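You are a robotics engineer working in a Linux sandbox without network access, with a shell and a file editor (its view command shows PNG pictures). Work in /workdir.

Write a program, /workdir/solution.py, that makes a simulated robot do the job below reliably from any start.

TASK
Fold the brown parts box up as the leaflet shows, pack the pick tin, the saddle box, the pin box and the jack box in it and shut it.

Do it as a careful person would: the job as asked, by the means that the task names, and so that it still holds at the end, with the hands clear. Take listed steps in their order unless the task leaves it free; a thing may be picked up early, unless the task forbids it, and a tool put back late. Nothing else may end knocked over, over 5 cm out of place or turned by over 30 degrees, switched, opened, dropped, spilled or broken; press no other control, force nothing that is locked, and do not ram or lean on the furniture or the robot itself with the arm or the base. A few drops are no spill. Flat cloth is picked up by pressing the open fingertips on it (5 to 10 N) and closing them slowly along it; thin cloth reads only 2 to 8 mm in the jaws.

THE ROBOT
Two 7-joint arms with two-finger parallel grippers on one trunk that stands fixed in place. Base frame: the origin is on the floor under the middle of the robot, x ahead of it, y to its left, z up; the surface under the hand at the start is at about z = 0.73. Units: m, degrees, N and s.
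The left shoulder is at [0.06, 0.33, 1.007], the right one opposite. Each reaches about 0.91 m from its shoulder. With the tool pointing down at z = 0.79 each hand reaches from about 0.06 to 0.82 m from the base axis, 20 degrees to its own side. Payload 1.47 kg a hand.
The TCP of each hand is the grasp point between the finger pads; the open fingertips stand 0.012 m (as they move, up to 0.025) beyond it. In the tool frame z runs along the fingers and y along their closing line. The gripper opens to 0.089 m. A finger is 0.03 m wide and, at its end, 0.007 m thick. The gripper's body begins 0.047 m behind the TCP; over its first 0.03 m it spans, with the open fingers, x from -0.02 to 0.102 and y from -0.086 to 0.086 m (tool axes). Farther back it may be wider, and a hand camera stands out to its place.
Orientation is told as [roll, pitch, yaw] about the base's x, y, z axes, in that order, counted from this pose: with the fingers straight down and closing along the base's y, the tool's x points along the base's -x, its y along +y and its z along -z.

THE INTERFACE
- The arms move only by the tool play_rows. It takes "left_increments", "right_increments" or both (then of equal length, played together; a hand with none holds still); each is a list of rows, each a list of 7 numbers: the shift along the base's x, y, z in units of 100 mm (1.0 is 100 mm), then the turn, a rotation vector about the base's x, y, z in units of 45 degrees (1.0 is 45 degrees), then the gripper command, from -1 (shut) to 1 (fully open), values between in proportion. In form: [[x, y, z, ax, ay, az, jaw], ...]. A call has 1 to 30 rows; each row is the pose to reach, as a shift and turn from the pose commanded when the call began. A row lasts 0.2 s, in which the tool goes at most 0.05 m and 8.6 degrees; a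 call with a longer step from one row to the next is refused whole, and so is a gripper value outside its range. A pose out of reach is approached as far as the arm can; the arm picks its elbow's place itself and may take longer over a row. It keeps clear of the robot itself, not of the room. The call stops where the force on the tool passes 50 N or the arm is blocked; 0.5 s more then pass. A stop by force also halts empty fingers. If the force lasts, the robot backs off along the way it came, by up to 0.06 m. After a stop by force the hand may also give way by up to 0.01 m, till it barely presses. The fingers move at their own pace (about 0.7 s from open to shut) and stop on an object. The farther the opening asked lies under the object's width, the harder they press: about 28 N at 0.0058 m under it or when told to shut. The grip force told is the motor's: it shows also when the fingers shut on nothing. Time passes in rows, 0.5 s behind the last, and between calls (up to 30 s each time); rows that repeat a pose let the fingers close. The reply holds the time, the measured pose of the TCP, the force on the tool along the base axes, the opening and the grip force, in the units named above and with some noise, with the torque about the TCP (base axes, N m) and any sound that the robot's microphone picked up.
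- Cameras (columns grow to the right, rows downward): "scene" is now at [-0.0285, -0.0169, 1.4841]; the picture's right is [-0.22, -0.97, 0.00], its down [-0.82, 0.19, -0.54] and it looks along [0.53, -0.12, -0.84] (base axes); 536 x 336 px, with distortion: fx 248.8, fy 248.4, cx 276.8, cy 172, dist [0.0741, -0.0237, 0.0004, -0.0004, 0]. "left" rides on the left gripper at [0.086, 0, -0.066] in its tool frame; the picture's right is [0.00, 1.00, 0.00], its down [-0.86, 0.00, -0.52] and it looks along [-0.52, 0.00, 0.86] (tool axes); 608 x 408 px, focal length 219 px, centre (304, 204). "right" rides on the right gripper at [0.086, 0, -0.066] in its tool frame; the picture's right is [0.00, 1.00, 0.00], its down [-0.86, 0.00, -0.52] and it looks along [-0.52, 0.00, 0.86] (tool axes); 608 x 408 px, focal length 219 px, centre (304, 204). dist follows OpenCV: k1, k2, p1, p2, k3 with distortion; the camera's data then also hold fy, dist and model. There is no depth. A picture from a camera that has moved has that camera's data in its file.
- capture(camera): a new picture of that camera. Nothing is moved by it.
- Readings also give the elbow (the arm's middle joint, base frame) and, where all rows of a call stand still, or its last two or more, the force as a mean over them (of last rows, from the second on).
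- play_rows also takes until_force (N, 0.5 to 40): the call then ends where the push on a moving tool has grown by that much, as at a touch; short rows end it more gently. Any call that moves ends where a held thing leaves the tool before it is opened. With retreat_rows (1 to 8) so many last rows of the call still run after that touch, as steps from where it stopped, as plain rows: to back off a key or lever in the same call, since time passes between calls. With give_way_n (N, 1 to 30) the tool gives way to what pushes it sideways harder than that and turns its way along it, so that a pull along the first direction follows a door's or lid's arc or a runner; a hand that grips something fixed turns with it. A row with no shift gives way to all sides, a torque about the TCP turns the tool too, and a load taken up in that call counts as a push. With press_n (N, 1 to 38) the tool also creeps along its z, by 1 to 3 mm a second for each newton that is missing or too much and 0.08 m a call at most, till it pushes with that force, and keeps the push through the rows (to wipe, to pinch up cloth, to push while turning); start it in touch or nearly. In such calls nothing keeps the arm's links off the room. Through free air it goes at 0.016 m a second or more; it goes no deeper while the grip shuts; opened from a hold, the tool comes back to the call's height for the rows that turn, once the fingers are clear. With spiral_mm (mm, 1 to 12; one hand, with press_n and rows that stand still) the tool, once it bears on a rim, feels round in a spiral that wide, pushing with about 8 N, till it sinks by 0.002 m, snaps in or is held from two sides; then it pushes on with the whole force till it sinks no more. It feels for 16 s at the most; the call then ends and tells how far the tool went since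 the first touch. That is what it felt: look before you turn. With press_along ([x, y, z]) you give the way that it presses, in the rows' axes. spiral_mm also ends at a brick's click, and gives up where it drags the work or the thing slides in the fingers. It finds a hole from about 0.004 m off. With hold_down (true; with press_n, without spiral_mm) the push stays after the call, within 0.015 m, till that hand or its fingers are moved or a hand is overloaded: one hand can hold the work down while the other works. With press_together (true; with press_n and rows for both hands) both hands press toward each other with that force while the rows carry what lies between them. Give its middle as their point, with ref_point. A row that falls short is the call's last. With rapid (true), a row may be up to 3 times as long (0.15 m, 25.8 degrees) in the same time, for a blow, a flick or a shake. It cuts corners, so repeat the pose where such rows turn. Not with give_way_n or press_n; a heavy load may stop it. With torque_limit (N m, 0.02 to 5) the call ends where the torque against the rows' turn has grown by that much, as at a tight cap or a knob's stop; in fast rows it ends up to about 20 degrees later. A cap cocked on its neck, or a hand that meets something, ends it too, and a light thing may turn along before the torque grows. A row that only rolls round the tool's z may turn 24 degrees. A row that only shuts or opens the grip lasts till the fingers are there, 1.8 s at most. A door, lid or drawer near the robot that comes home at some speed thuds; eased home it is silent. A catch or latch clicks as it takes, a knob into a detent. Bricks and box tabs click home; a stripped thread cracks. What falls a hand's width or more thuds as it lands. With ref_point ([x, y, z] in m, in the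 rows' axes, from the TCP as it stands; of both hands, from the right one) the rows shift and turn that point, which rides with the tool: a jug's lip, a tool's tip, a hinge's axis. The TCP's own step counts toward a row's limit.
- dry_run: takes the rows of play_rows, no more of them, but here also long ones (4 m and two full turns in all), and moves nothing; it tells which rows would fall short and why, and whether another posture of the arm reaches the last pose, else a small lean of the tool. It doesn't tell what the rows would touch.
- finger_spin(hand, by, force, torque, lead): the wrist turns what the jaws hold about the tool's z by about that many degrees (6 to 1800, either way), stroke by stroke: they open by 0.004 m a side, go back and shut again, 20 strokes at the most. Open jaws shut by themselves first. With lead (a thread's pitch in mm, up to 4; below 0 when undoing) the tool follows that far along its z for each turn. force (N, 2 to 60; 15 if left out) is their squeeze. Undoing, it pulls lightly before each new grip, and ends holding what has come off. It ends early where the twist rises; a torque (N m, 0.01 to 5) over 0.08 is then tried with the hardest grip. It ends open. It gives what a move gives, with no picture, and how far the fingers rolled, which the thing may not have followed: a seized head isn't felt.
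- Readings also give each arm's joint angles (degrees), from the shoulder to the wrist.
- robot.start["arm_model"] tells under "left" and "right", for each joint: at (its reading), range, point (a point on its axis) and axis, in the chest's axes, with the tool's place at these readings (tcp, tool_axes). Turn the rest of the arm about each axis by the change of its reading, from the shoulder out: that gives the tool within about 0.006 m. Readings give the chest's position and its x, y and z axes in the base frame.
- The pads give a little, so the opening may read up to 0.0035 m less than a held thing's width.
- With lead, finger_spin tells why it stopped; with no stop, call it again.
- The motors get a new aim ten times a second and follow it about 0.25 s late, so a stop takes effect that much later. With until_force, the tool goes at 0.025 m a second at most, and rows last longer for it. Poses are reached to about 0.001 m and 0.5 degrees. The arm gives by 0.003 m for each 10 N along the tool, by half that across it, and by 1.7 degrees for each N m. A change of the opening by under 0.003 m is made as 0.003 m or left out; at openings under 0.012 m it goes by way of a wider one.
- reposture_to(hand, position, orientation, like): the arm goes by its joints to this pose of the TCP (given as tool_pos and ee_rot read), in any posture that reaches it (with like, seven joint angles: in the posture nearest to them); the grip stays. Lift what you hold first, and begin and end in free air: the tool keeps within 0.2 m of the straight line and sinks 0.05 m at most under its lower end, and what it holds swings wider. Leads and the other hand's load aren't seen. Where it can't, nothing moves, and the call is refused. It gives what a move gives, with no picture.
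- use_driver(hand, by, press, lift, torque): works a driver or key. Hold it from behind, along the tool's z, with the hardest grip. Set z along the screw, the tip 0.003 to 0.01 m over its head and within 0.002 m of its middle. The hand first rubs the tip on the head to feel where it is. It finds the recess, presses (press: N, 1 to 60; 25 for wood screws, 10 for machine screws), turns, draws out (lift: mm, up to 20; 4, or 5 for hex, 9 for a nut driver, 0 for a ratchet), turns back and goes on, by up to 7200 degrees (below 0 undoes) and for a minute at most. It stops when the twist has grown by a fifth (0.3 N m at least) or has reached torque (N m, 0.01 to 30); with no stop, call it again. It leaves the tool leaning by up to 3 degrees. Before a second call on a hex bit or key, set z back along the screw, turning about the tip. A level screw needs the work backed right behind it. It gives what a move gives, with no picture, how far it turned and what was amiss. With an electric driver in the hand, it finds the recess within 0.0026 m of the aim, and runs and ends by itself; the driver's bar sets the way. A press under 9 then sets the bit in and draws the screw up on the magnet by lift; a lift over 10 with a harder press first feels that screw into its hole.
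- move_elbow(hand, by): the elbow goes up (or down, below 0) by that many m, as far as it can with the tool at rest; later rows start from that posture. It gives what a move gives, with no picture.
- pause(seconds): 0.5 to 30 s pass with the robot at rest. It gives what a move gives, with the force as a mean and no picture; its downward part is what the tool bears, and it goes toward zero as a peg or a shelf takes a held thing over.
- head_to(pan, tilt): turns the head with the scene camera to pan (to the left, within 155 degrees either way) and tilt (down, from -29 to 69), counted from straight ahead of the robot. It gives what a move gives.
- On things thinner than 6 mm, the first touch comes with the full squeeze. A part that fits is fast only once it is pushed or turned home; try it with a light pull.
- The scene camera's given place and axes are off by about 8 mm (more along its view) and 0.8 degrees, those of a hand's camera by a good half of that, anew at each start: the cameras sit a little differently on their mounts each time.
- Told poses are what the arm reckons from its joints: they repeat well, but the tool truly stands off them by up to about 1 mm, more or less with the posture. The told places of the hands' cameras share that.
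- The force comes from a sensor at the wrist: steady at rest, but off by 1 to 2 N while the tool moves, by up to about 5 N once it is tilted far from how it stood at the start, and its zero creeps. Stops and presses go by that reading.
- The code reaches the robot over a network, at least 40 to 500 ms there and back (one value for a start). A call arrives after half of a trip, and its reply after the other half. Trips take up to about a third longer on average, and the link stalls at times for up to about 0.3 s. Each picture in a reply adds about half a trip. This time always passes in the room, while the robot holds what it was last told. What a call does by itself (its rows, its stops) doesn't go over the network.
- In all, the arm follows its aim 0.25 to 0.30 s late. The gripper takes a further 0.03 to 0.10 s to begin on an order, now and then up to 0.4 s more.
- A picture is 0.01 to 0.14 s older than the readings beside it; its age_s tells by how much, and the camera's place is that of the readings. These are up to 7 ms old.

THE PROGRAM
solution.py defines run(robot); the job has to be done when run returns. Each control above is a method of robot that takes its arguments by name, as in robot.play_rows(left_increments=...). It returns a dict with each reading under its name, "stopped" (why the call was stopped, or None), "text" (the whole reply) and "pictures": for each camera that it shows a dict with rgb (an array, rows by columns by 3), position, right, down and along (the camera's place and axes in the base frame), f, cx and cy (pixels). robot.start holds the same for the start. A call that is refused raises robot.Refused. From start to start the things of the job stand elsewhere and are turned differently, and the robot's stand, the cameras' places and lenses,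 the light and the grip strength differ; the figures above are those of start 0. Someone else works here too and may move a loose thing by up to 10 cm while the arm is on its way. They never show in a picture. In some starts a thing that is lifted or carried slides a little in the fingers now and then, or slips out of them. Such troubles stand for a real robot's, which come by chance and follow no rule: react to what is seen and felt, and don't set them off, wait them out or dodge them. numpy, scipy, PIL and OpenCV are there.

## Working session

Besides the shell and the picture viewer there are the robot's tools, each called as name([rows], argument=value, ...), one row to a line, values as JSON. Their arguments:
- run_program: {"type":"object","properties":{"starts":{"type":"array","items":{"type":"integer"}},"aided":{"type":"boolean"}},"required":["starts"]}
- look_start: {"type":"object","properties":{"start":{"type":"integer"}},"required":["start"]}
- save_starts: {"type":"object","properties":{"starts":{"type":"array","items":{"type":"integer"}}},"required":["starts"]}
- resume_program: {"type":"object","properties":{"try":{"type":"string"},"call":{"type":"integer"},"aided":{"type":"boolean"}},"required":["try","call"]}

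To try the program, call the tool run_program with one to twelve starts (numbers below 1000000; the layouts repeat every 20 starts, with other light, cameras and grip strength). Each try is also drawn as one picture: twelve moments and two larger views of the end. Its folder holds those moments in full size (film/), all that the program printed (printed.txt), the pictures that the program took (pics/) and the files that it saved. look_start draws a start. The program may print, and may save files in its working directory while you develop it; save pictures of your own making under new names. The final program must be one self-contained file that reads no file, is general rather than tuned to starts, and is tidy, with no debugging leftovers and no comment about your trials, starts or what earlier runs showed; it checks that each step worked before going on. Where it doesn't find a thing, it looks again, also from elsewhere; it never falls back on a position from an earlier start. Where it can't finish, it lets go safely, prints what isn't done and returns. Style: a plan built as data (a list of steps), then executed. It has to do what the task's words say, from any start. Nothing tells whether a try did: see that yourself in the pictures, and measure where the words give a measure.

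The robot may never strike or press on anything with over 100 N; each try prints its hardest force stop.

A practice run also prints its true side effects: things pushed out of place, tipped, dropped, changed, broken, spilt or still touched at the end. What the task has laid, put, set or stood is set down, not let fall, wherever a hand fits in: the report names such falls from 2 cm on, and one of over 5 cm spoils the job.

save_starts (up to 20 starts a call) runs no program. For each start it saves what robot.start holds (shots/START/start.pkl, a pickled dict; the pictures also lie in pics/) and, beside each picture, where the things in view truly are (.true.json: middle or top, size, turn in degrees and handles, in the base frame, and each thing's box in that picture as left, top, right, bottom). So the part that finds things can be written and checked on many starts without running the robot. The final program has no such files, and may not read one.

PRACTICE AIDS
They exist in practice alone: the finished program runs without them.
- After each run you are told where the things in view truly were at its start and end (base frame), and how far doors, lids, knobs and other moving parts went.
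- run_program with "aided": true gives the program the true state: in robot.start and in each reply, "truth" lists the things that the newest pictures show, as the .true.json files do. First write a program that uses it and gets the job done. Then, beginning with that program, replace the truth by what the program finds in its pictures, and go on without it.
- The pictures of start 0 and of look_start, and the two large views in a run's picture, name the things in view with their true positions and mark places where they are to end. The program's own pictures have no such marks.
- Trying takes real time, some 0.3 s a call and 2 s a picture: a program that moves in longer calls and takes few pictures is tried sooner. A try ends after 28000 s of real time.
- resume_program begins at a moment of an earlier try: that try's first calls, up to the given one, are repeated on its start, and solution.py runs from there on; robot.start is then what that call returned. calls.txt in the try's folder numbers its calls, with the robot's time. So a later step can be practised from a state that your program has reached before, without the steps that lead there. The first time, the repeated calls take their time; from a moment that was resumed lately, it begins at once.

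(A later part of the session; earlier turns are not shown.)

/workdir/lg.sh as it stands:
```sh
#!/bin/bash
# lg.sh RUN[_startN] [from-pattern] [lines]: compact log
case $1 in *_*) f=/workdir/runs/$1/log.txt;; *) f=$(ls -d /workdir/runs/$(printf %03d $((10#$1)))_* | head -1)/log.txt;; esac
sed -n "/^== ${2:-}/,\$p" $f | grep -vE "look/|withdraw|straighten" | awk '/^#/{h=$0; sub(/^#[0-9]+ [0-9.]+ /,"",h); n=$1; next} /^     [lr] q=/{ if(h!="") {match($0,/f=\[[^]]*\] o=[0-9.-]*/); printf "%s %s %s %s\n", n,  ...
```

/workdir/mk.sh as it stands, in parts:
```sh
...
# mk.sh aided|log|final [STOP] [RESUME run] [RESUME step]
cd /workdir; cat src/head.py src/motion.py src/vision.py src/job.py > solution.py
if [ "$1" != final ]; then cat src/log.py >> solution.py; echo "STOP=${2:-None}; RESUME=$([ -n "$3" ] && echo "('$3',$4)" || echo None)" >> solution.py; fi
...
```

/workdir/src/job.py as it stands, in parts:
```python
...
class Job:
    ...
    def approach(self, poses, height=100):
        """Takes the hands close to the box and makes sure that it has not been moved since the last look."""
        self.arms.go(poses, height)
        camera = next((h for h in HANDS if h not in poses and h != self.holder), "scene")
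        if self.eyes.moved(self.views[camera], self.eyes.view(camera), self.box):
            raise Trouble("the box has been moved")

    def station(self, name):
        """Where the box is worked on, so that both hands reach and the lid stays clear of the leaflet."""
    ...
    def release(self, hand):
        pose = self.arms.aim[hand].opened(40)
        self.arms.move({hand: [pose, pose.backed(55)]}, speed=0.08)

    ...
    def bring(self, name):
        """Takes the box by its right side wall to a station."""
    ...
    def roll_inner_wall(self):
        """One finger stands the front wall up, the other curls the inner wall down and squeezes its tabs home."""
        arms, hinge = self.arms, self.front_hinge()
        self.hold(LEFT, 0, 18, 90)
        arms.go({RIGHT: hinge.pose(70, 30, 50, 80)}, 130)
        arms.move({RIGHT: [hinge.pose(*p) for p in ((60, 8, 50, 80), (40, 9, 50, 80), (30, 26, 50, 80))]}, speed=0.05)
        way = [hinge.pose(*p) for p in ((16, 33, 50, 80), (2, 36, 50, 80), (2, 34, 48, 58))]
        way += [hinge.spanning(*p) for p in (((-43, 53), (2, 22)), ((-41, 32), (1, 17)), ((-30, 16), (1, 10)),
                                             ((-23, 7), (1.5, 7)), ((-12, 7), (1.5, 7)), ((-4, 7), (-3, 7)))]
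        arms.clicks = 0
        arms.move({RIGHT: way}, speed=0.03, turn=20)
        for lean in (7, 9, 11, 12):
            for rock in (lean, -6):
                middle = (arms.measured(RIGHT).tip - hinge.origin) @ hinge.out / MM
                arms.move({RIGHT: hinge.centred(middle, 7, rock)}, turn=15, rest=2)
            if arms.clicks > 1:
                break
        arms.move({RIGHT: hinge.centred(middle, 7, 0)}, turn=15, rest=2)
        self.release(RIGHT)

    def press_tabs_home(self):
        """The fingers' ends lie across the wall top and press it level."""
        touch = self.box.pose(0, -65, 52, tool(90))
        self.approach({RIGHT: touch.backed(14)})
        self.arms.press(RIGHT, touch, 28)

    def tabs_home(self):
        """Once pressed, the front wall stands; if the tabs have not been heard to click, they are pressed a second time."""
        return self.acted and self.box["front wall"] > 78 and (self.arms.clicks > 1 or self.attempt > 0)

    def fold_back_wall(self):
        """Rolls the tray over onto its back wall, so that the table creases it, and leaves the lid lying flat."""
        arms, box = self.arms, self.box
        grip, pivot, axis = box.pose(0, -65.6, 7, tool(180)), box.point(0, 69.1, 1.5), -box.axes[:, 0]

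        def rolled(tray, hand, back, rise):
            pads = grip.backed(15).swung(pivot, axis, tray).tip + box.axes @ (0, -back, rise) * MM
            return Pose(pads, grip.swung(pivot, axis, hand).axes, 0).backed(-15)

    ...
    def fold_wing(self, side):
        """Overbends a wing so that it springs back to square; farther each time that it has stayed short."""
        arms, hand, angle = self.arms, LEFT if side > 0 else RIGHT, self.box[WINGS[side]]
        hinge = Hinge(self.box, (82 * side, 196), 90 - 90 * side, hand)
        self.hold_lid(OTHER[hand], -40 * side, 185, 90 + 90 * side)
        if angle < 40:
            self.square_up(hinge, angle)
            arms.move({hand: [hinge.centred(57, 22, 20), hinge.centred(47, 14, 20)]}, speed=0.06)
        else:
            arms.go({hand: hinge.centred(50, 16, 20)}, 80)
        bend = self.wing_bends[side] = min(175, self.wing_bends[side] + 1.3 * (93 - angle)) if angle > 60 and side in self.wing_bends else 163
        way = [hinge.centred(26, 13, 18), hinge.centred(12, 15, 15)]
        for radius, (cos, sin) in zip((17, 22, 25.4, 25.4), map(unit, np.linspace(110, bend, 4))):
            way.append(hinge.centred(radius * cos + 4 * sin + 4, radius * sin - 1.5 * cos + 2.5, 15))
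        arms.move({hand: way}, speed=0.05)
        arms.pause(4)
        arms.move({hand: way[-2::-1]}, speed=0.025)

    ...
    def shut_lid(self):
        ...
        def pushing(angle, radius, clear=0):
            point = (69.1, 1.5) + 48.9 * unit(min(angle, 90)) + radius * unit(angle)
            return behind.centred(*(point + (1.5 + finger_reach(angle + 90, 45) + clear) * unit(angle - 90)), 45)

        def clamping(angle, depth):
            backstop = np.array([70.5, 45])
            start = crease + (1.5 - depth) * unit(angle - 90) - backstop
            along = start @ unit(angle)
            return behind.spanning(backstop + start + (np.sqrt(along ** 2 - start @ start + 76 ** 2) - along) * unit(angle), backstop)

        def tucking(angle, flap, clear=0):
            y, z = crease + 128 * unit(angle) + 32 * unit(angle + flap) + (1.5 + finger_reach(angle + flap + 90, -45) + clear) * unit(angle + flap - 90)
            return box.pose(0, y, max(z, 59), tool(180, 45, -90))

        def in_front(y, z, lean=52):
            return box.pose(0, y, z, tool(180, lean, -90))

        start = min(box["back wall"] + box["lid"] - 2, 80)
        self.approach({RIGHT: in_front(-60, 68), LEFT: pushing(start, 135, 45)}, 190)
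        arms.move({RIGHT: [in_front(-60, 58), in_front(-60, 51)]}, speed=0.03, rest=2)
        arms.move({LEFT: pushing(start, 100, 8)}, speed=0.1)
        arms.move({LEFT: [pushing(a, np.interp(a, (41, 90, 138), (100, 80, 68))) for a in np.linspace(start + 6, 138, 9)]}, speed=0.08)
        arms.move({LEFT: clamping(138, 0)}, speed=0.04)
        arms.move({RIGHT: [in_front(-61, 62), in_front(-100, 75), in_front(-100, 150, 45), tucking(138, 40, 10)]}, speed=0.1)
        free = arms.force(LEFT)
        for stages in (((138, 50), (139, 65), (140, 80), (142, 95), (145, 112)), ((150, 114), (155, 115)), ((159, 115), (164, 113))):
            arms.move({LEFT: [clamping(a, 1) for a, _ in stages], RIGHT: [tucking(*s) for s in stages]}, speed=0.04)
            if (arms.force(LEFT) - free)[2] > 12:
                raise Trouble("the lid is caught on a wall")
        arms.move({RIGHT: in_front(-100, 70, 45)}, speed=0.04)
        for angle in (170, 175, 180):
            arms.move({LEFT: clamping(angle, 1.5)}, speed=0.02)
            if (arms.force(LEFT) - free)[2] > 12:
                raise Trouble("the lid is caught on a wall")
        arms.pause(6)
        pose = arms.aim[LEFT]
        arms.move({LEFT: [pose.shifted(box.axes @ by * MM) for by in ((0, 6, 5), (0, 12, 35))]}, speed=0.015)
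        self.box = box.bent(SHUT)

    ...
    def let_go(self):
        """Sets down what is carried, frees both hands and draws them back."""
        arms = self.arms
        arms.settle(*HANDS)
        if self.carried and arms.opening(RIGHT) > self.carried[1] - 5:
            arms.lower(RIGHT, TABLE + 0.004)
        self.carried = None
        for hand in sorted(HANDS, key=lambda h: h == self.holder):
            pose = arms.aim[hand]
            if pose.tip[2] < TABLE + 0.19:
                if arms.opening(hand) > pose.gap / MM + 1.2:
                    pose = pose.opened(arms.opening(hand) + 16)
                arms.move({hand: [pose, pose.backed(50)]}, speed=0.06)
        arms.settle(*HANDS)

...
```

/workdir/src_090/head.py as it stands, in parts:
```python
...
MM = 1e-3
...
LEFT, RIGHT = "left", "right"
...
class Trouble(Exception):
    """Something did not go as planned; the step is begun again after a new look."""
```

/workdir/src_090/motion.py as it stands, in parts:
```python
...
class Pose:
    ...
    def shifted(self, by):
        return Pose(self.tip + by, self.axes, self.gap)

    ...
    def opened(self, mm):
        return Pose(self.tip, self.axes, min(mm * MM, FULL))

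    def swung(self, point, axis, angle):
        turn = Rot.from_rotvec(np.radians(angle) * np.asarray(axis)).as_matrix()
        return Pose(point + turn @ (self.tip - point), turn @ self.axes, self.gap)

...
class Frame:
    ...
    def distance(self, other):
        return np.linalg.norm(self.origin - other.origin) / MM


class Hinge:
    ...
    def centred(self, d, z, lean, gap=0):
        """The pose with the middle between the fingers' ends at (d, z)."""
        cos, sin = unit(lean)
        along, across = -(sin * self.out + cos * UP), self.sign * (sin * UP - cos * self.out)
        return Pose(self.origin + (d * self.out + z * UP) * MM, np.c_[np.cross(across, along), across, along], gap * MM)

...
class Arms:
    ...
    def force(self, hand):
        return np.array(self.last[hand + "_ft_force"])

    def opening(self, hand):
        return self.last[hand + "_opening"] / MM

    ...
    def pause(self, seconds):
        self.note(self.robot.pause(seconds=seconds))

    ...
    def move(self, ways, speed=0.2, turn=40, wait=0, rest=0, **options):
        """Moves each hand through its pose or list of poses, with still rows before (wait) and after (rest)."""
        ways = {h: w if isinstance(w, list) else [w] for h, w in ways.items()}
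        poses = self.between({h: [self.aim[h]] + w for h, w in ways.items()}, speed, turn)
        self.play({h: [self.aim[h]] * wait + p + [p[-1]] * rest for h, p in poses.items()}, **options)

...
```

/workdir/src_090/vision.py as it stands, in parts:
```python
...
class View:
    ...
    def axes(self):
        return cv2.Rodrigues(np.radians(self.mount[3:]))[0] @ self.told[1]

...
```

View /workdir/v/a.png

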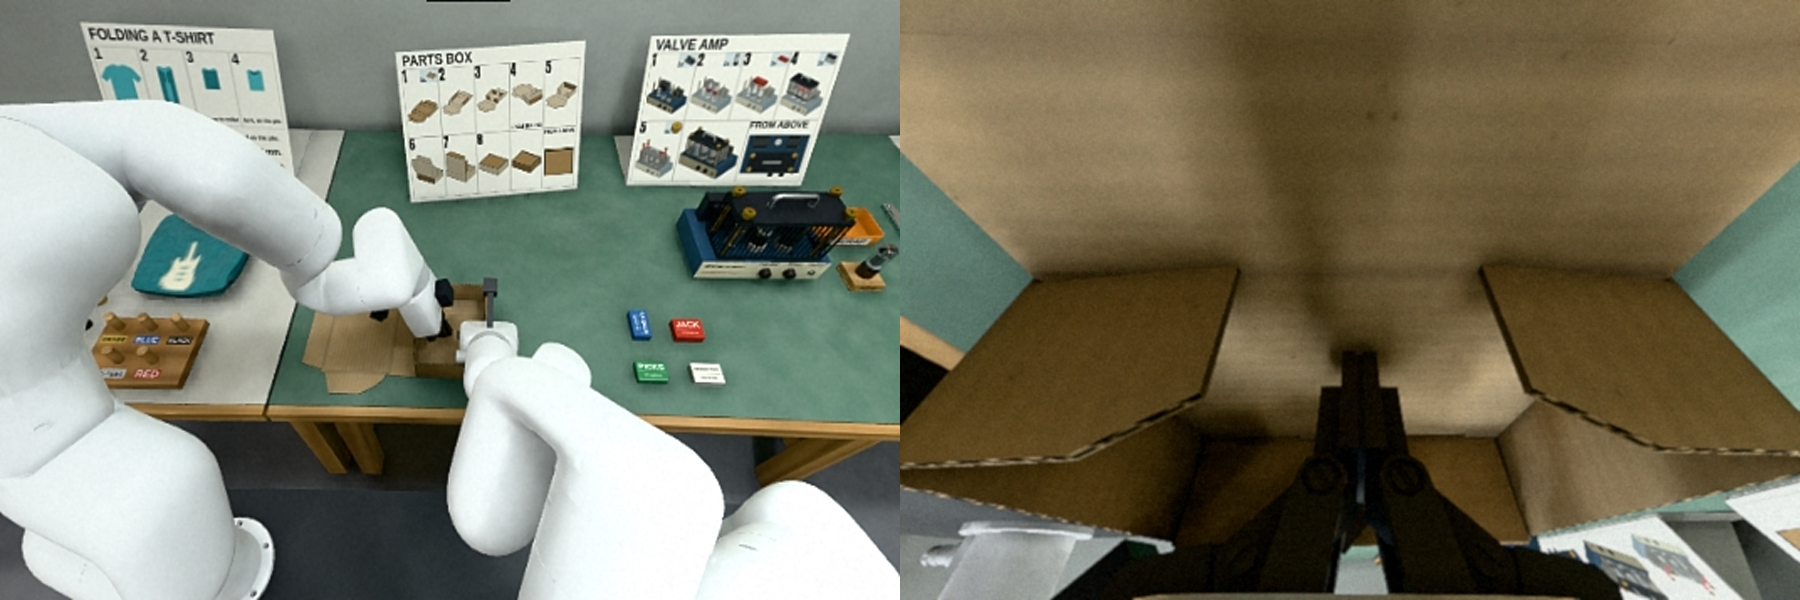

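```bash
cd /workdir && rm exp.py && python3 - <<'E'
s=open('src/job.py').read()
s=s.replace('''        arms.move({RIGHT: hinge.centred(middle, 7, 0)}, turn=15, rest=2)
        self.release(RIGHT)

    def press_tabs_home(self):
        """The fingers' ends lie across the wall top and press it level."""
''','''        arms.move({RIGHT: hinge.centred(middle, 7, 0)}, turn=15, rest=2)
        if self.attempt and arms.clicks < 2:
            self.press_with_palm(hinge, middle)
        self.release(RIGHT)

    def press_with_palm(self, hinge, middle):
        """For a wall that has sprung open before: the hand that holds it tilts along it till its palm bears on the wall top."""
        def tilted(z, tilt, gap):
            pose = hinge.centred(middle, z, 0, gap)
            return pose.swung(pose.tip, hinge.out, tilt).shifted(self.box.axes[:, 0] * 0.3 * tilt * MM)

        self.arms.move({RIGHT: [tilted(z, tilt, 14) for z, tilt in ((7, 0), (17, 24), (28, 48), (9, 48))]}, speed=0.025, turn=20)
        for gap in (0, 12, 0, 30):
            self.arms.move({RIGHT: tilted(9, 48, gap)}, rest=2)
        self.arms.move({RIGHT: tilted(70, 48, 40)}, speed=0.05)

    def press_tabs_home(self):
        """The fingers' ends lie across the wall top and press it level; a wall that has sprung open is rolled in again."""
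        if self.box["front wall"] < 70:
            return self.roll_inner_wall()
''')
s=s.replace('''                if arms.opening(hand) > pose.gap / MM + 1.2:
                    pose = pose.opened(arms.opening(hand) + 16)
''','''                if arms.opening(hand) > 1.2:
                    pose = pose.opened(max(40, arms.opening(hand) + 16 * (arms.opening(hand) > pose.gap / MM + 1.2)))
''')
open('src/job.py','w').write(s)
E
cat t20.py; python3 t20.py | cut -c1-200; ./lg.sh 091_start104 "shut the lid" 50
```

```text
import glob,pickle,re,os,numpy as np
for n in ('080','081','082','083','084','085','086','087','089','091'):
  for d in sorted(glob.glob(f'runs/{n}_*')):
    if not os.path.exists(d+'/rec.pkl'): continue
    R=pickle.load(open(d+'/rec.pkl','rb')); L=open(d+'/log.txt').read()
    out=os.path.basename(d).ljust(13)
    for w,sh in (('left lid wing','LW'),('right lid wing','RW')):
        m=re.search(rf'== fold the {w}.*?(?=\n== )',L,re.S)
        if not m: continue
        tops=[int(x) for x in re.findall(rf'  T .*?{sh}=(\d+)',m.group(0)) if int(x)>120]
        rs=[r for r in R if r['kind']=='box' and r['step']==f'fold the {w}' and r['got'] and r['true']]
        out+=f' {sh} max{tops} '+' '.join(f"{r['true'][3].get(w,0):.1f}/{r['got'][3].get(w,0):.1f}" for r in rs)
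        rs=[r for r in R if r['kind']=='box' and r['step'].startswith(('set the tray','make sure','pack')) and r['got'] and r['true']]
        if rs: out+=f" pk {rs[-1]['true'][3].get(w,0):.1f}/{rs[-1]['got'][3].get(w,0):.1f} |"
    m=re.search(r'== shut the lid.*',L,re.S)
    if m:
        f=re.findall(r'l q=.*?f=\[([^]]*)\]',m.group(0))
        z=[float(x.split(',')[2]) for x in f]; out+=f" Fz {np.round(np.array(z[1:9])-z[0]).astype(int).tolist()}"
    print(out)
080_start0    LW max[147] 85.2/90.2 pk 85.1/88.7 | RW max[147] 85.0/87.3 pk 85.0/87.8 | Fz [0, 2, 1, -1, 0, 1, 2, 1]
080_start3    LW max[147] 85.2/88.2 pk 85.1/86.8 | RW max[147, 156] 85.2/86.2 92.2/93.3 pk 89.6/91.7 | Fz [0, 2, 2, 0, -2, 1, 2, 1]
081_start0   
082_start3   
083_start21   LW max[146] 84.9/90.1 pk 84.8/87.3 | RW max[148] 85.8/87.4 pk 85.8/88.7 | Fz [0, 2, 2, 0, 1, 3, 2, 2]
083_start25  
083_start27   LW max[145] 84.1/88.7 pk 84.1/85.6 | RW max[149] 86.2/87.4 pk 86.2/89.6 | Fz [0, 2, 1, -1, 0, 2, 3, 2]
083_start31   LW max[148] 86.2/89.4 pk 86.1/88.7 | RW max[149] 86.7/88.0 pk 86.7/88.7 | Fz [0, 2, 4, 3, 4, 6, 6, 6]
083_start32   LW max[146] 84.9/88.1 pk 84.8/87.1 | RW max[149] 86.3/87.4 pk 86.3/88.3 | Fz [0, 2, 4, 2, 4, 5, 5, 5]
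083_start33   LW max[149] 87.1/91.0 pk 87.0/90.3 | RW max[147] 85.8/86.8 pk 85.8/87.1 | Fz [0, 1, 2, -1, 0, 3, 2, 2]
084_start10  
085_start10  
086_start22   LW max[148] 85.6/89.5 pk 85.5/87.4 | RW max[148] 85.8/87.2 pk 85.8/87.6 | Fz [-1, 1, 3, 2, 2, 3, 3, 3]
086_start24   LW max[145] 84.7/91.4 pk 84.6/87.4 | RW max[150] 86.8/87.9 pk 86.8/88.5 | Fz [0, 2, 3, 2, 0, 4, 3, 0]
086_start26   LW max[148] 85.9/89.2 pk 85.8/88.2 | RW max[148, 156] 85.8/86.4 92.3/93.3 pk 90.4/92.2 | Fz [0, 1, 4, 0, -1, 2, 1, 1]
086_start28   LW max[149] 86.8/90.0 pk 86.7/88.6 | RW max[148] 0.5/-0.4 0.5/-0.5 86.2/87.8 pk 86.1/87.3 | Fz [0, 2, 3, -1, 0, 2, 2, 2]
086_start29   LW max[151] 87.4/92.0 pk 87.3/90.1 | RW max[148] 85.5/87.2 pk 85.5/87.5 | Fz [0, 2, 4, -1, 0, 2, 3, 2]
086_start30   LW max[147] 85.5/91.3 pk 85.4/88.5 | RW max[146, 155] 85.1/86.2 91.6/92.8 pk 89.8/91.5 | Fz [0, 1, 1, 0, -1, 1, 2, 2]
086_start34   LW max[147] 85.4/90.1 pk 85.3/88.9 | RW max[150] 87.0/88.1 pk 87.0/89.7 | Fz [0, 1, 1, 0, -1, 3, 2, 3]
086_start35   LW max[148] 86.1/90.1 pk 86.0/89.2 | RW max[150] 87.6/89.2 pk 87.6/90.5 | Fz [0, 2, 2, -2, 1, 3, 2, 1]
086_start36   LW max[148] 86.6/90.3 pk 86.5/89.7 | RW max[148] 86.1/87.0 pk 86.0/87.6 | Fz [0, 2, 2, -1, -1, 2, 2, 1]
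086_start37   LW max[148] 86.1/91.4 pk 86.0/88.5 | RW max[146] 85.1/86.5 pk 85.1/87.5 | Fz [0, 2, 2, -1, -2, 2, 2, 2]
086_start38   LW max[152] 88.5/92.2 pk 88.4/91.1 | RW max[144, 152] 83.4/86.0 89.7/91.9 pk 89.7/91.6 | Fz [0, 2, 2, -1, 0, 1, 2, 3]
086_start45   LW max[151] 87.5/91.5 pk 87.4/91.1 | RW max[142, 156] 82.7/84.7 92.2/94.0 pk 89.6/91.3 | Fz [0, 2, 2, 1, 0, 3, 1, 3]
087_start39   LW max[148] 85.6/86.8 pk 85.5/87.3 | RW max[147, 156] 85.5/86.2 92.6/93.6 pk 90.2/92.3 | Fz [0, 2, 4, 0, -1, 2, 2, 2]
087_start42   LW max[146, 157] 84.3/85.3 92.7/96.9 pk 92.7/95.6 | RW max[148] 85.6/87.8 pk 85.6/88.3 | Fz [0, 3, 2, -1, 0, 2, 2, 2]
087_start44   LW max[148] 86.0/89.8 pk 85.9/88.0 | RW max[150] 87.8/89.5 pk 87.8/89.8 | Fz [0, 1, 1, 0, 0, 2, 2, 2]
087_start48   LW max[148] 86.4/89.0 pk 86.3/87.9 | RW max[148] 86.4/88.2 pk 86.3/87.8 | Fz [0, 2, 5, 1, -1, 2, 3, 2]
087_start49   LW max[149] 85.4/90.3 pk 85.3/87.7 | RW max[148] 85.6/88.1 pk 85.6/88.2 | Fz [0, 2, 4, 0, 0, 3, 2, 2]
087_start50   LW max[148] 85.8/90.0 pk 85.7/88.1 | RW max[148] 85.9/87.2 pk 85.9/88.0 | Fz [0, 2, 4, -1, -1, 1, 2, 2]
087_start54   LW max[146] 85.2/89.8 pk 85.1/87.6 | RW max[148] 85.8/86.9 pk 85.8/87.7 | Fz [0, 2, 4, -1, -1, 2, 3, 2]
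087_start58   LW max[149] 86.8/88.7 pk 86.7/89.2 | RW max[149, 156] 86.3/86.4 93.0/93.0 pk 89.6/91.3 | Fz [0, 2, 3, -1, -2, 2, 2, 2]
089_start60   LW max[146] 84.3/88.0 pk 84.2/86.9 | RW max[150] 87.1/88.4 pk 87.1/89.1 | Fz [0, 2, 1, 0, -1, 2, 2, 1]
089_start61   LW max[146, 155] 85.4/86.0 92.2/94.9 pk 92.1/94.6 | RW max[147] 86.3/87.1 pk 86.3/87.4 | Fz [0, 2, 3, -1, 0, 3, 2, 2]
089_start62   LW max[146] 85.2/89.4 pk 85.1/88.4 | RW max[148] 85.9/87.0 pk 85.9/88.5 | Fz [0, 1, 2, 0, 0, 1, 2, 2]
089_start63   LW max[148] 85.4/90.1 pk 85.3/87.5 | RW max[148] 85.8/87.5 pk 85.8/88.7 | Fz [0, 2, 4, 0, 0, 1, 1, 2]
089_start65   LW max[148] 86.2/88.7 pk 86.1/89.2 | RW max[150] 87.5/88.3 pk 87.5/90.5 | Fz [0, 2, 4, 0, -1, 1, 2, 1]
089_start66   LW max[147, 156] 85.5/85.8 92.6/94.7 pk 92.5/94.4 | RW max[148] 86.1/86.9 pk 86.1/87.6 | Fz [0, 2, 5, 0, -1, 2, 2, 2]
091_start104  LW max[146] 84.5/89.6 pk 84.4/86.6 | RW max[150] 87.0/88.2 pk 87.0/89.4 | Fz [0, 3, 3, -1, 0, 2, 3, 2]
091_start109  LW max[143] 83.1/88.3 pk 83.0/86.2 | RW max[151] 87.7/89.1 pk 87.7/89.4 | Fz [0, 13, 8, 7, 4, 11, 4, 3]
== shut the lid (after call 482)
#483 shut_lid/approach/go    l f=[-1.8, -1.9, 0.0] o=0.0
#485 shut_lid    r f=[-1.4, 0.0, 10.0] o=0.0
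#486 shut_lid    l f=[-1.6, -1.6, 0.1] o=0.0
#487 shut_lid    l f=[-1.6, -1.2, 2.6] o=0.0
     T LBE=90 RBE=90 BW=90 LID=48 LW=87 [483, -33, 731, 0.0, 0]
#488 shut_lid    l f=[-2.3, 0.6, 3.0] o=76.8
#489 shut_lid    r f=[1.7, 1.6, 0.0] o=0.0
     T LID=46 [483, -38, 731, -1.0, 0]
#490 shut_lid    l f=[-1.2, 1.0, -0.6] o=76.4
     T BW=89 LID=58 FL=103 [483, -34, 731, -1.0, 0]
#491 shut_lid    l f=[-1.1, 2.4, 0.2] o=76.4
     T LID=68 FL=108 [483, -34, 731, -1.0, 0]
#492 shut_lid    l f=[-2.0, 2.1, 1.5] o=76.0
     T LID=74 FL=104 [482, -33, 731, -1.0, 0]
#493 shut_lid    r f=[2.1, 1.3, 0.1] o=0.0
     T FL=98 [483, -35, 731, -1.0, 0]
#494 shut_lid    l f=[-1.4, 1.0, 2.6] o=76.0
     T LID=82 FL=95 [482, -36, 731, -1.0, 0]
#495 shut_lid    l f=[-0.9, -0.2, 1.5] o=76.0
     T LID=88 FL=91 [482, -36, 731, -1.0, 0]
#496 shut_lid    l f=[-1.2, 0.0, 1.6] o=76.0
     T LID=92 FL=88 [482, -36, 731, -1.0, 0]
#497 shut_lid/pause ['seconds']   l f=[-1.0, 0.0, 0.9] o=76.0
#498 shut_lid    l f=[-0.4, -0.4, -0.5] o=75.6
LOOK shut the lid | (481,-38,-2) LS=88 BW=87 LID=90 FL=88 s0.95 | err -1.1,-1.5,-0.6 WT=88-24
```

```bash
cd /workdir && python3 - <<'E'
s=open('src/job.py').read()
s=s.replace("side in self.wing_bends else 163","side in self.wing_bends else 164")
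old=s[s.index('        start = min(box["back wall"] + box["lid"] - 2, 80)'):s.index('        arms.pause(6)\n        pose = arms.aim[LEFT]')]
new='''        def check_lid():
            if (arms.force(LEFT) - free)[2] > 12:
                raise Trouble("the lid is caught on a wall")

        start = min(box["back wall"] + box["lid"] - 2, 80)
        if box.distance(self.station("packing")) > 60 and box["back wall"] + box["lid"] < 115:
            return self.bring("packing")
        self.approach({RIGHT: in_front(-60, 68), LEFT: pushing(start, 135, 45)}, 190)
        free = arms.force(LEFT)
        arms.move({RIGHT: [in_front(-60, 58), in_front(-60, 51)]}, speed=0.03, rest=2)
        arms.move({LEFT: pushing(start, 100, 8)}, speed=0.1)
        arms.move({LEFT: [pushing(a, np.interp(a, (41, 90, 138), (100, 80, 68))) for a in np.linspace(start + 6, 138, 9)]}, speed=0.08)
        check_lid()
        arms.move({LEFT: clamping(138, 0)}, speed=0.04)
        arms.move({RIGHT: [in_front(-61, 62), in_front(-100, 75), in_front(-100, 150, 45), tucking(138, 40, 10)]}, speed=0.1)
        for stages in (((138, 50), (139, 65), (140, 80), (142, 95), (145, 112)), ((150, 114), (155, 115)), ((159, 115), (164, 113))):
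            arms.move({LEFT: [clamping(a, 1) for a, _ in stages], RIGHT: [tucking(*s) for s in stages]}, speed=0.04)
            check_lid()
        arms.move({RIGHT: in_front(-100, 70, 45)}, speed=0.04)
        for angle in (170, 175, 180):
            arms.move({LEFT: clamping(angle, 1.5)}, speed=0.02)
            check_lid()
'''
s=s.replace(old,new)
open('src/job.py','w').write(s)
E
./mk.sh log 15 091_start109 13
```

```text
(no output)
```

resume_program(try="090_start109", call=259, aided=true)

```text
start 109: the program ran to its end; ended at 662 s after 75 calls; force stops 0; side effects: none; picture: runs/103_start109/film.png
truly, at the start (base frame, m): brown parts box middle [0.461, 0.208, 0.732], turned 53.0 degrees; pick tin middle [0.43, -0.11, 0.738], turned -93.0 degrees; brown parts box inside top [0.46, 0.209, 0.733], turned 53.0 degrees; saddle box middle [0.522, -0.253, 0.738], turned -178.0 degrees; pin box middle [0.74, 0.011, 0.738], turned 177.0 degrees; jack box middle [0.548, -0.08, 0.739], turned -140.0 degrees; brown parts box front wall middle [0.536, 0.151, 0.732], turned to -0.0 degrees (shut 90.0, open 0.0); brown parts box wall top middle [0.558, 0.134, 0.732], turned to 0.0 degrees (shut 90.0, open 0.0); brown parts box inner wall middle [0.58, 0.118, 0.732], turned to 0.0 degrees (shut 90.0, open 0.0); brown parts box right front ear middle [0.604, 0.239, 0.732], turned to -0.0 degrees (shut 90.0, open 0.0); brown parts box right side middle [0.528, 0.296, 0.732], turned to -0.0 degrees (shut 90.0, open 0.0); brown parts box left front ear middle [0.47, 0.062, 0.732], turned to -0.0 degrees (shut 90.0, open 0.0); brown parts box left side middle [0.394, 0.119, 0.732], turned to -0.0 degrees (shut 90.0, open 0.0); brown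 parts box back wall middle [0.386, 0.264, 0.732], turned to -0.1 degrees (shut 90.0, open 0.0); brown parts box right back ear middle [0.453, 0.352, 0.732], turned to -0.0 degrees (shut 90.0, open 0.0); brown parts box left back ear middle [0.32, 0.175, 0.732], turned to -0.0 degrees (shut 90.0, open 0.0)
truly, at the end (base frame, m): brown parts box middle [0.435, 0.022, 0.732], turned -1.0 degrees; pick tin middle [0.375, -0.35, 0.738], turned -90.0 degrees; brown parts box inside top [0.435, 0.024, 0.733], turned -1.0 degrees; saddle box middle [0.475, -0.349, 0.738], turned 180.0 degrees; pin box middle [0.374, -0.449, 0.738], turned -90.0 degrees; jack box middle [0.465, -0.438, 0.739], turned -90.0 degrees; brown parts box wall top middle [0.434, -0.044, 0.781], turned to 84.3 degrees (shut 90.0, open 0.0); brown parts box lid flap middle [0.438, 0.288, 0.732], turned to -0.0 degrees (shut 90.0, open 0.0); brown parts box right lid wing middle [0.538, 0.206, 0.732], turned to 0.2 degrees (shut 90.0, open 0.0); brown parts box front wall middle [0.434, -0.047, 0.756], turned to 89.4 degrees (shut 90.0, open 0.0); brown parts box inner wall middle [0.434, -0.04, 0.757], turned to 94.8 degrees (shut 90.0, open 0.0); brown parts box lid middle [0.437, 0.204, 0.732], turned to 0.1 degrees (shut 90.0, open 0.0); brown parts box right side middle [0.522, 0.021, 0.756], turned to 89.0 degrees (shut 90.0, open 0.0); brown parts box right back ear middle [0.496, 0.09, 0.757], turned to 83.1 degrees (shut 90.0, open 0.0); brown parts box left lid wing middle [0.337, 0.209, 0.732], turned to 0.1 degrees (shut 90.0, open 0.0); brown parts box back wall middle [0.436, 0.116, 0.732], turned to -0.2 degrees (shut 90.0, open 0.0)
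truly, parts that move: brown parts box front wall turns from 90 (shut) to 0 (open) degrees: -0 at the start, -0 to 90.6 on the way, 89.4 at the end; brown parts box wall top turns from 90 (shut) to 0 (open) degrees: 0 at the start, 0 to 84.3 on the way, 84.3 at the end; brown parts box inner wall turns from 90 (shut) to 0 (open) degrees: 0 at the start, 0 to 118.6 on the way, 94.8 at the end; brown parts box right front ear turns from 90 (shut) to 0 (open) degrees: -0 at the start, -0 to 90.1 on the way, 89.6 at the end; brown parts box right side turns from 90 (shut) to 0 (open) degrees: -0 at the start, -0 to 90.1 on the way, 89 at the end; brown parts box left front ear turns from 90 (shut) to 0 (open) degrees: -0 at the start, -0 to 90.1 on the way, 89.6 at the end; brown parts box left side turns from 90 (shut) to 0 (open) degrees: -0 at the start, -0 to 90.1 on the way, 89 at the end; brown parts box back wall turns from 90 (shut) to 0 (open) degrees: -0.1 at the start, -0.2 to 0.7 on the way, -0.2 at the end
sim 662 calls 335
```

```bash
cd /workdir && ./lg.sh 103 "roll the" 120 | grep -vE "hold/" | tail -42; grep -A1 -E "^#.*(palm|release|withdraw|straighten)" runs/103_start109/log.txt | grep -E "r q=" | cut -c1-110 | tail -16
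```

```text
LOOK roll the inner wall into its slots | (442,23,-0) RS=84 FW=51 WT=91 s0.91 | err -0.4,-1.5,0.2 WT=39+52 IW=70-69
#298 roll_inner_wall/go    r f=[0.4, -0.1, -0.4] o=80.6
#299 roll_inner_wall    r f=[0.6, -0.1, -0.1] o=80.6
#300 roll_inner_wall    r f=[1.0, -1.4, 4.5] o=9.1
     T LFE=90 RFE=90 FW=90 WT=62 IW=118 [443, 24, 731, 0.0, 0]
#301 roll_inner_wall    r f=[0.0, 3.1, 5.3] o=12.5
     T WT=60 [443, 24, 731, 0.0, 0]
#302 roll_inner_wall    r f=[0.4, -6.4, 3.0] o=11.0
     T WT=62 [443, 24, 731, 0.0, 0]
#303 roll_inner_wall    r f=[4.8, 7.2, 0.0] o=14.1
     T WT=58 IW=116 [443, 24, 731, 0.0, 0]
#304 roll_inner_wall    r f=[-0.8, -7.8, 2.4] o=11.0
     T WT=61 IW=119 [443, 24, 732, 0.0, 0]
#305 roll_inner_wall    r f=[4.7, 8.6, 0.0] o=15.6
     T WT=57 IW=116 [443, 24, 731, 0.0, 0]
#306 roll_inner_wall    r f=[0.3, -8.3, 2.5] o=11.0
     T WT=61 IW=119 [443, 24, 732, -1.0, 0]
#307 roll_inner_wall    r f=[4.7, 8.4, -0.2] o=16.3
     T WT=57 IW=115 [443, 24, 731, -1.0, 0]
#308 roll_inner_wall    r f=[0.0, -8.3, 2.9] o=11.0
     T WT=61 IW=118 [443, 24, 732, -1.0, 1]
#309 roll_inner_wall    r f=[0.7, -4.8, 1.6] o=9.1
#310 roll_inner_wall/press_with_palm    r f=[-4.0, -4.7, 22.2] o=13.7
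     T WT=70 IW=104 [443, 25, 731, 0.0, 0]
#311 roll_inner_wall/press_with_palm    r f=[-3.3, -6.6, 19.6] o=9.5
     T IW=109 [443, 25, 731, 0.0, 0]
#312 roll_inner_wall/press_with_palm    r f=[-0.8, -3.5, 19.2] o=12.5
     HEARD ['heard: click, click'] play_rows
     T WT=80 IW=99 [443, 25, 731, 0.0, 0]
#313 roll_inner_wall/press_with_palm    r f=[-0.9, -6.7, 16.7] o=9.5
#314 roll_inner_wall/press_with_palm    r f=[-1.4, -3.8, 18.4] o=29.6
#315 roll_inner_wall/press_with_palm    r f=[0.6, 0.2, 0.5] o=38.8
#316 roll_inner_wall/release    r f=[0.8, 0.1, 0.5] o=38.8
LOOK roll the inner wall into its slots | (439,25,-0) RS=88 LFE=78 RFE=81 FW=90 WT=61 IW=100 s0.92 | err -0.5,-1.3,0.3 
== press the tabs home (after call 323)
#324 press_tabs_home/approach/go    r f=[0.2, 0.1, 0.3] o=0.0
#326 press_tabs_home/press    r f=[-4.1, -2.4, 16.0] o=0.0
#327 press_tabs_home/press    r f=[-4.6, -2.7, 22.5] o=0.0
#328 press_tabs_home/press    r f=[-0.2, -1.2, 23.7] o=0.0
     T WT=82 IW=97 [441, 27, 731, 0.0, 0]
#329 press_tabs_home/press    r f=[-1.9, -0.6, 26.9] o=0.0
LOOK press the tabs home | (435,21,-0) LS=87 LFE=81 RFE=84 s0.95 | err -0.6,-1.2,0.2 WT=84-25
     r q=[22, -1, -14, 120, 23, 60, -2] p=[516.0, -188.0, 972.5] f=[0.1, 0.1, -0.3] o=0.0 
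     r q=[64, 16, -27, 126, 11, 40, 29] p=[442.5, -45.0, 814.8] f=[0.2, -6.2, -0.7] o=39.1 
     r q=[24, -2, -15, 120, 22, 60, -2] p=[512.2, -186.7, 972.4] f=[0.3, 0.0, 0.0] o=0.0 
     r q=[114, 52, -57, 148, 14, -18, 64] p=[438.8, -38.8, 765.1] f=[-4.0, -4.7, 22.2] o=13.7 
     r q=[114, 52, -58, 148, 13, -17, 63] p=[439.4, -40.3, 764.8] f=[-3.3, -6.6, 19.6] o=9.5 
     r q=[114, 52, -57, 148, 13, -18, 63] p=[439.6, -39.3, 763.7] f=[-0.8, -3.5, 19.2] o=12.5 {'heard': 'click
     r q=[114, 52, -57, 148, 13, -18, 63] p=[439.6, -40.6, 763.4] f=[-0.9, -6.7, 16.7] o=9.5 
     r q=[113, 51, -57, 148, 13, -18, 63] p=[439.8, -39.2, 763.3] f=[-1.4, -3.8, 18.4] o=29.6 
     r q=[123, 46, -68, 151, 14, -12, 58] p=[438.4, -38.9, 815.9] f=[0.6, 0.2, 0.5] o=38.8 
     r q=[143, 45, -81, 156, 18, -3, 56] p=[397.8, -38.5, 852.4] f=[0.8, 0.1, 0.5] o=38.8 
     r q=[17, -2, -7, 120, 23, 60, -2] p=[511.4, -184.7, 972.7] f=[0.7, 0.2, -0.1] o=0.0 
     r q=[33, 11, 5, 126, -1, 43, 128] p=[434.8, -43.4, 839.0] f=[0.0, -0.2, 0.0] o=0.0 
```

```bash
cd /workdir && python3 - <<'E'
s=open('src/job.py').read()
s=s.replace("self.arms.move({RIGHT: tilted(70, 48, 40)}, speed=0.05)","self.arms.move({RIGHT: [tilted(70, tilt, 40) for tilt in (48, 24, 0)]}, speed=0.05, turn=20)")
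open('src/job.py','w').write(s)
E
./mk.sh log
```

```text
(no output)
```

run_program(starts=[110,111,112,113,114,115,116,117,118,119], aided=true)

```text
start 110: the program ran to its end; ended at 1054 s after 591 calls; force stops 4, the hardest at 50 N; side effects: none; picture: runs/104_start110/film.png
truly, at the start (base frame, m): brown parts box middle [0.527, 0.101, 0.732], turned -30.0 degrees; pick tin middle [0.631, -0.115, 0.738], turned 94.0 degrees; brown parts box inside top [0.528, 0.103, 0.733], turned -30.0 degrees; saddle box middle [0.694, -0.202, 0.738], turned -174.0 degrees; pin box middle [0.559, -0.152, 0.738], turned 62.0 degrees; jack box middle [0.761, -0.03, 0.739], turned 43.0 degrees; brown parts box left side middle [0.431, 0.157, 0.732], turned to -0.0 degrees (shut 90.0, open 0.0); brown parts box left back ear middle [0.478, 0.238, 0.732], turned to -0.0 degrees (shut 90.0, open 0.0); brown parts box left front ear middle [0.383, 0.075, 0.732], turned to -0.0 degrees (shut 90.0, open 0.0); brown parts box back wall middle [0.574, 0.182, 0.732], turned to -0.1 degrees (shut 90.0, open 0.0); brown parts box front wall middle [0.48, 0.02, 0.732], turned to -0.0 degrees (shut 90.0, open 0.0); brown parts box left lid wing middle [0.534, 0.312, 0.731], turned to 0.0 degrees (shut 90.0, open 0.0); brown parts box wall top middle [0.466, -0.004, 0.732], turned to 0.0 degrees (shut 90.0, open 0.0); brown parts box inner wall middle [0.452, -0.028, 0.732], turned to 0.0 degrees (shut 90.0, open 0.0); brown parts box lid middle [0.619, 0.259, 0.731], turned to 0.1 degrees (shut 90.0, open 0.0); brown parts box right side middle [0.623, 0.045, 0.732], turned to -0.0 degrees (shut 90.0, open 0.0)
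truly, at the end (base frame, m): brown parts box wall top middle [0.488, -0.101, 0.781], turned to 88.0 degrees (shut 90.0, open 0.0); brown parts box front wall middle [0.488, -0.104, 0.756], turned to 89.4 degrees (shut 90.0, open 0.0); folded teal t-shirt middle [0.683, 0.533, 0.761], turned -89.0 degrees; brown parts box lid flap middle [0.488, -0.093, 0.761], turned to 87.3 degrees (shut 90.0, open 0.0); brown parts box inner wall middle [0.488, -0.097, 0.757], turned to 91.2 degrees (shut 90.0, open 0.0); folded teal t-shirt middle [0.686, 0.537, 0.74], turned -91.0 degrees; slide stand middle [0.443, 0.55, 0.759], turned -90.0 degrees; thumb nut middle [0.658, -0.572, 0.896], turned -90.0 degrees; brown parts box lid middle [0.489, -0.028, 0.781], turned to 92.3 degrees (shut 90.0, open 0.0); brown parts box right lid wing middle [0.571, -0.032, 0.762], turned to 89.9 degrees (shut 90.0, open 0.0); brown parts box right side middle [0.575, -0.036, 0.756], turned to 89.5 degrees (shut 90.0, open 0.0); thumb nut middle [0.714, -0.572, 0.896], turned -90.0 degrees; brown parts box left lid wing middle [0.407, -0.03, 0.763], turned to 89.3 degrees (shut 90.0, open 0.0); brown parts box left side middle [0.402, -0.034, 0.756], turned to 89.7 degrees (shut 90.0, open 0.0); brass slide middle [0.559, 0.695, 0.76], turned -90.0 degrees; guitar slide middle [0.616, 0.695, 0.76], turned -90.0 degrees
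truly, parts that move: brown parts box left side turns from 90 (shut) to 0 (open) degrees: -0 at the start, -0 to 148.5 on the way, 89.7 at the end; brown parts box left back ear turns from 90 (shut) to 0 (open) degrees: -0 at the start, -28.7 to 149.1 on the way, 89.4 at the end; brown parts box left front ear turns from 90 (shut) to 0 (open) degrees: -0 at the start, -28.2 to 136.9 on the way, 89.6 at the end; brown parts box back wall turns from 90 (shut) to 0 (open) degrees: -0.1 at the start, -0.2 to 90.6 on the way, 87.4 at the end; brown parts box front wall turns from 90 (shut) to 0 (open) degrees: -0 at the start, -0 to 90.5 on the way, 89.4 at the end; brown parts box left lid wing turns from 90 (shut) to 0 (open) degrees: 0 at the start, 0 to 154.9 on the way, 89.3 at the end; brown parts box wall top turns from 90 (shut) to 0 (open) degrees: 0 at the start, 0 to 89.7 on the way, 88 at the end; brown parts box inner wall turns from 90 (shut) to 0 (open) degrees: 0 at the start, -1.6 to 109.8 on the way, 91.2 at the end
raise the first side: stopped in row 13 (right hand): the force on the tool passed its limit at 50 N (the readings are from after the stop); the commanded pose is now the measured one
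raise the first side: stopped in row 18 (right hand): the force on the tool passed its limit at 50 N (the readings are from after the stop); the commanded pose is now the measured one
raise the first side: stopped in row 13 (right hand): the force on the tool passed its limit at 50 N (the readings are from after the stop); the commanded pose is now the measured one
raise the first side: stopped in row 21 (right hand): the force on the tool passed its limit at 50 N (the readings are from after the stop); the commanded pose is now the measured one
The box is folded, packed and shut.
sim 1054 calls 591

start 111: the program ran to its end; ended at 1074 s after 516 calls; force stops 0; side effects: none; picture: runs/104_start111/film.png
truly, at the start (base frame, m): brown parts box middle [0.451, 0.202, 0.732], turned -98.0 degrees; pick tin middle [0.733, 0.037, 0.738], turned 0.0 degrees; brown parts box inside top [0.453, 0.202, 0.733], turned -98.0 degrees; saddle box middle [0.385, -0.054, 0.738], turned -103.0 degrees; pin box middle [0.629, -0.057, 0.738], turned 100.0 degrees; jack box middle [0.602, -0.219, 0.739], turned 6.0 degrees; brown parts box front wall middle [0.358, 0.215, 0.732], turned to -0.0 degrees (shut 90.0, open 0.0); brown parts box wall top middle [0.33, 0.219, 0.732], turned to 0.0 degrees (shut 90.0, open 0.0); brown parts box right side middle [0.436, 0.092, 0.732], turned to -0.0 degrees (shut 90.0, open 0.0); brown parts box inner wall middle [0.303, 0.222, 0.732], turned to 0.0 degrees (shut 90.0, open 0.0); brown parts box left side middle [0.466, 0.312, 0.732], turned to -0.0 degrees (shut 90.0, open 0.0); brown parts box right front ear middle [0.342, 0.105, 0.732], turned to -0.0 degrees (shut 90.0, open 0.0); brown parts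 box back wall middle [0.544, 0.19, 0.732], turned to -0.1 degrees (shut 90.0, open 0.0); brown parts box left front ear middle [0.372, 0.325, 0.732], turned to -0.0 degrees (shut 90.0, open 0.0); brown parts box right back ear middle [0.528, 0.08, 0.732], turned to -0.0 degrees (shut 90.0, open 0.0); brown parts box left back ear middle [0.558, 0.3, 0.732], turned to -0.0 degrees (shut 90.0, open 0.0)
truly, at the end (base frame, m): thumb nut middle [0.558, -0.472, 0.896], turned -90.0 degrees; thumb nut middle [0.614, -0.472, 0.896], turned -90.0 degrees; brown parts box wall top middle [0.441, -0.104, 0.781], turned to 89.9 degrees (shut 90.0, open 0.0); brown parts box front wall middle [0.441, -0.107, 0.756], turned to 89.4 degrees (shut 90.0, open 0.0); brown parts box lid flap middle [0.441, -0.095, 0.762], turned to 87.7 degrees (shut 90.0, open 0.0); brown parts box inner wall middle [0.441, -0.1, 0.756], turned to 89.3 degrees (shut 90.0, open 0.0); valve middle [0.586, -0.548, 0.833], turned -90.0 degrees; valve cage middle [0.586, -0.56, 0.855], turned -90.0 degrees; brown parts box lid middle [0.442, -0.031, 0.781], turned to 91.8 degrees (shut 90.0, open 0.0); brown parts box right lid wing middle [0.524, -0.035, 0.763], turned to 89.4 degrees (shut 90.0, open 0.0); brown parts box right side middle [0.529, -0.039, 0.756], turned to 89.3 degrees (shut 90.0, open 0.0); folded teal t-shirt middle [0.583, 0.633, 0.761], turned -89.0 degrees; valve amp middle [0.612, -0.56, 0.814], turned -90.0 degrees; burnt valve middle [0.586, -0.606, 0.833], turned -90.0 degrees; brown parts box left lid wing middle [0.36, -0.032, 0.763], turned to 90.7 degrees (shut 90.0, open 0.0); folded teal t-shirt middle [0.586, 0.637, 0.74], turned -91.0 degrees
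truly, parts that move: brown parts box front wall turns from 90 (shut) to 0 (open) degrees: -0 at the start, -0 to 90.7 on the way, 89.4 at the end; brown parts box wall top turns from 90 (shut) to 0 (open) degrees: 0 at the start, 0 to 96.3 on the way, 89.9 at the end; brown parts box right side turns from 90 (shut) to 0 (open) degrees: -0 at the start, -0 to 148.6 on the way, 89.3 at the end; brown parts box inner wall turns from 90 (shut) to 0 (open) degrees: 0 at the start, -2 to 105.6 on the way, 89.3 at the end; brown parts box left side turns from 90 (shut) to 0 (open) degrees: -0 at the start, -0 to 149.3 on the way, 89.8 at the end; brown parts box right front ear turns from 90 (shut) to 0 (open) degrees: -0 at the start, -28.3 to 136.2 on the way, 89.6 at the end; brown parts box back wall turns from 90 (shut) to 0 (open) degrees: -0.1 at the start, -0.2 to 90.6 on the way, 87.3 at the end; brown parts box left front ear turns from 90 (shut) to 0 (open) degrees: -0 at the start, -31.3 to 137.3 on the way, 89.6 at the end
set the saddle box aside: the saddle box is not in the fingers
The box is folded, packed and shut.
sim 1072 calls 516

start 112: the program ran to its end; ended at 987 s after 532 calls; force stops 0; side effects: none; picture: runs/104_start112/film.png
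truly, at the start (base frame, m): brown parts box middle [0.42, 0.217, 0.731], turned -58.0 degrees; pick tin middle [0.526, -0.054, 0.738], turned 99.0 degrees; brown parts box inside top [0.422, 0.218, 0.733], turned -58.0 degrees; saddle box middle [0.629, -0.169, 0.738], turned -1.0 degrees; pin box middle [0.673, -0.066, 0.738], turned 16.0 degrees; jack box middle [0.433, -0.052, 0.739], turned 134.0 degrees; brown parts box right side middle [0.479, 0.122, 0.731], turned to 0.0 degrees (shut 90.0, open 0.0); brown parts box front wall middle [0.34, 0.168, 0.731], turned to -0.0 degrees (shut 90.0, open 0.0); brown parts box right front ear middle [0.398, 0.073, 0.731], turned to -0.0 degrees (shut 90.0, open 0.0); brown parts box wall top middle [0.317, 0.153, 0.731], turned to 0.0 degrees (shut 90.0, open 0.0); brown parts box back wall middle [0.5, 0.266, 0.731], turned to -0.0 degrees (shut 90.0, open 0.0); brown parts box right back ear middle [0.558, 0.172, 0.731], turned to 0.0 degrees (shut 90.0, open 0.0); brown parts box inner wall middle [0.293, 0.139, 0.731], turned to 0.0 degrees (shut 90.0, open 0.0); brown parts box left side middle [0.362, 0.312, 0.731], turned to -0.0 degrees (shut 90.0, open 0.0); brown parts box left front ear middle [0.281, 0.262, 0.731], turned to -0.0 degrees (shut 90.0, open 0.0); thumb nut middle [0.558, -0.472, 0.896], turned -90.0 degrees
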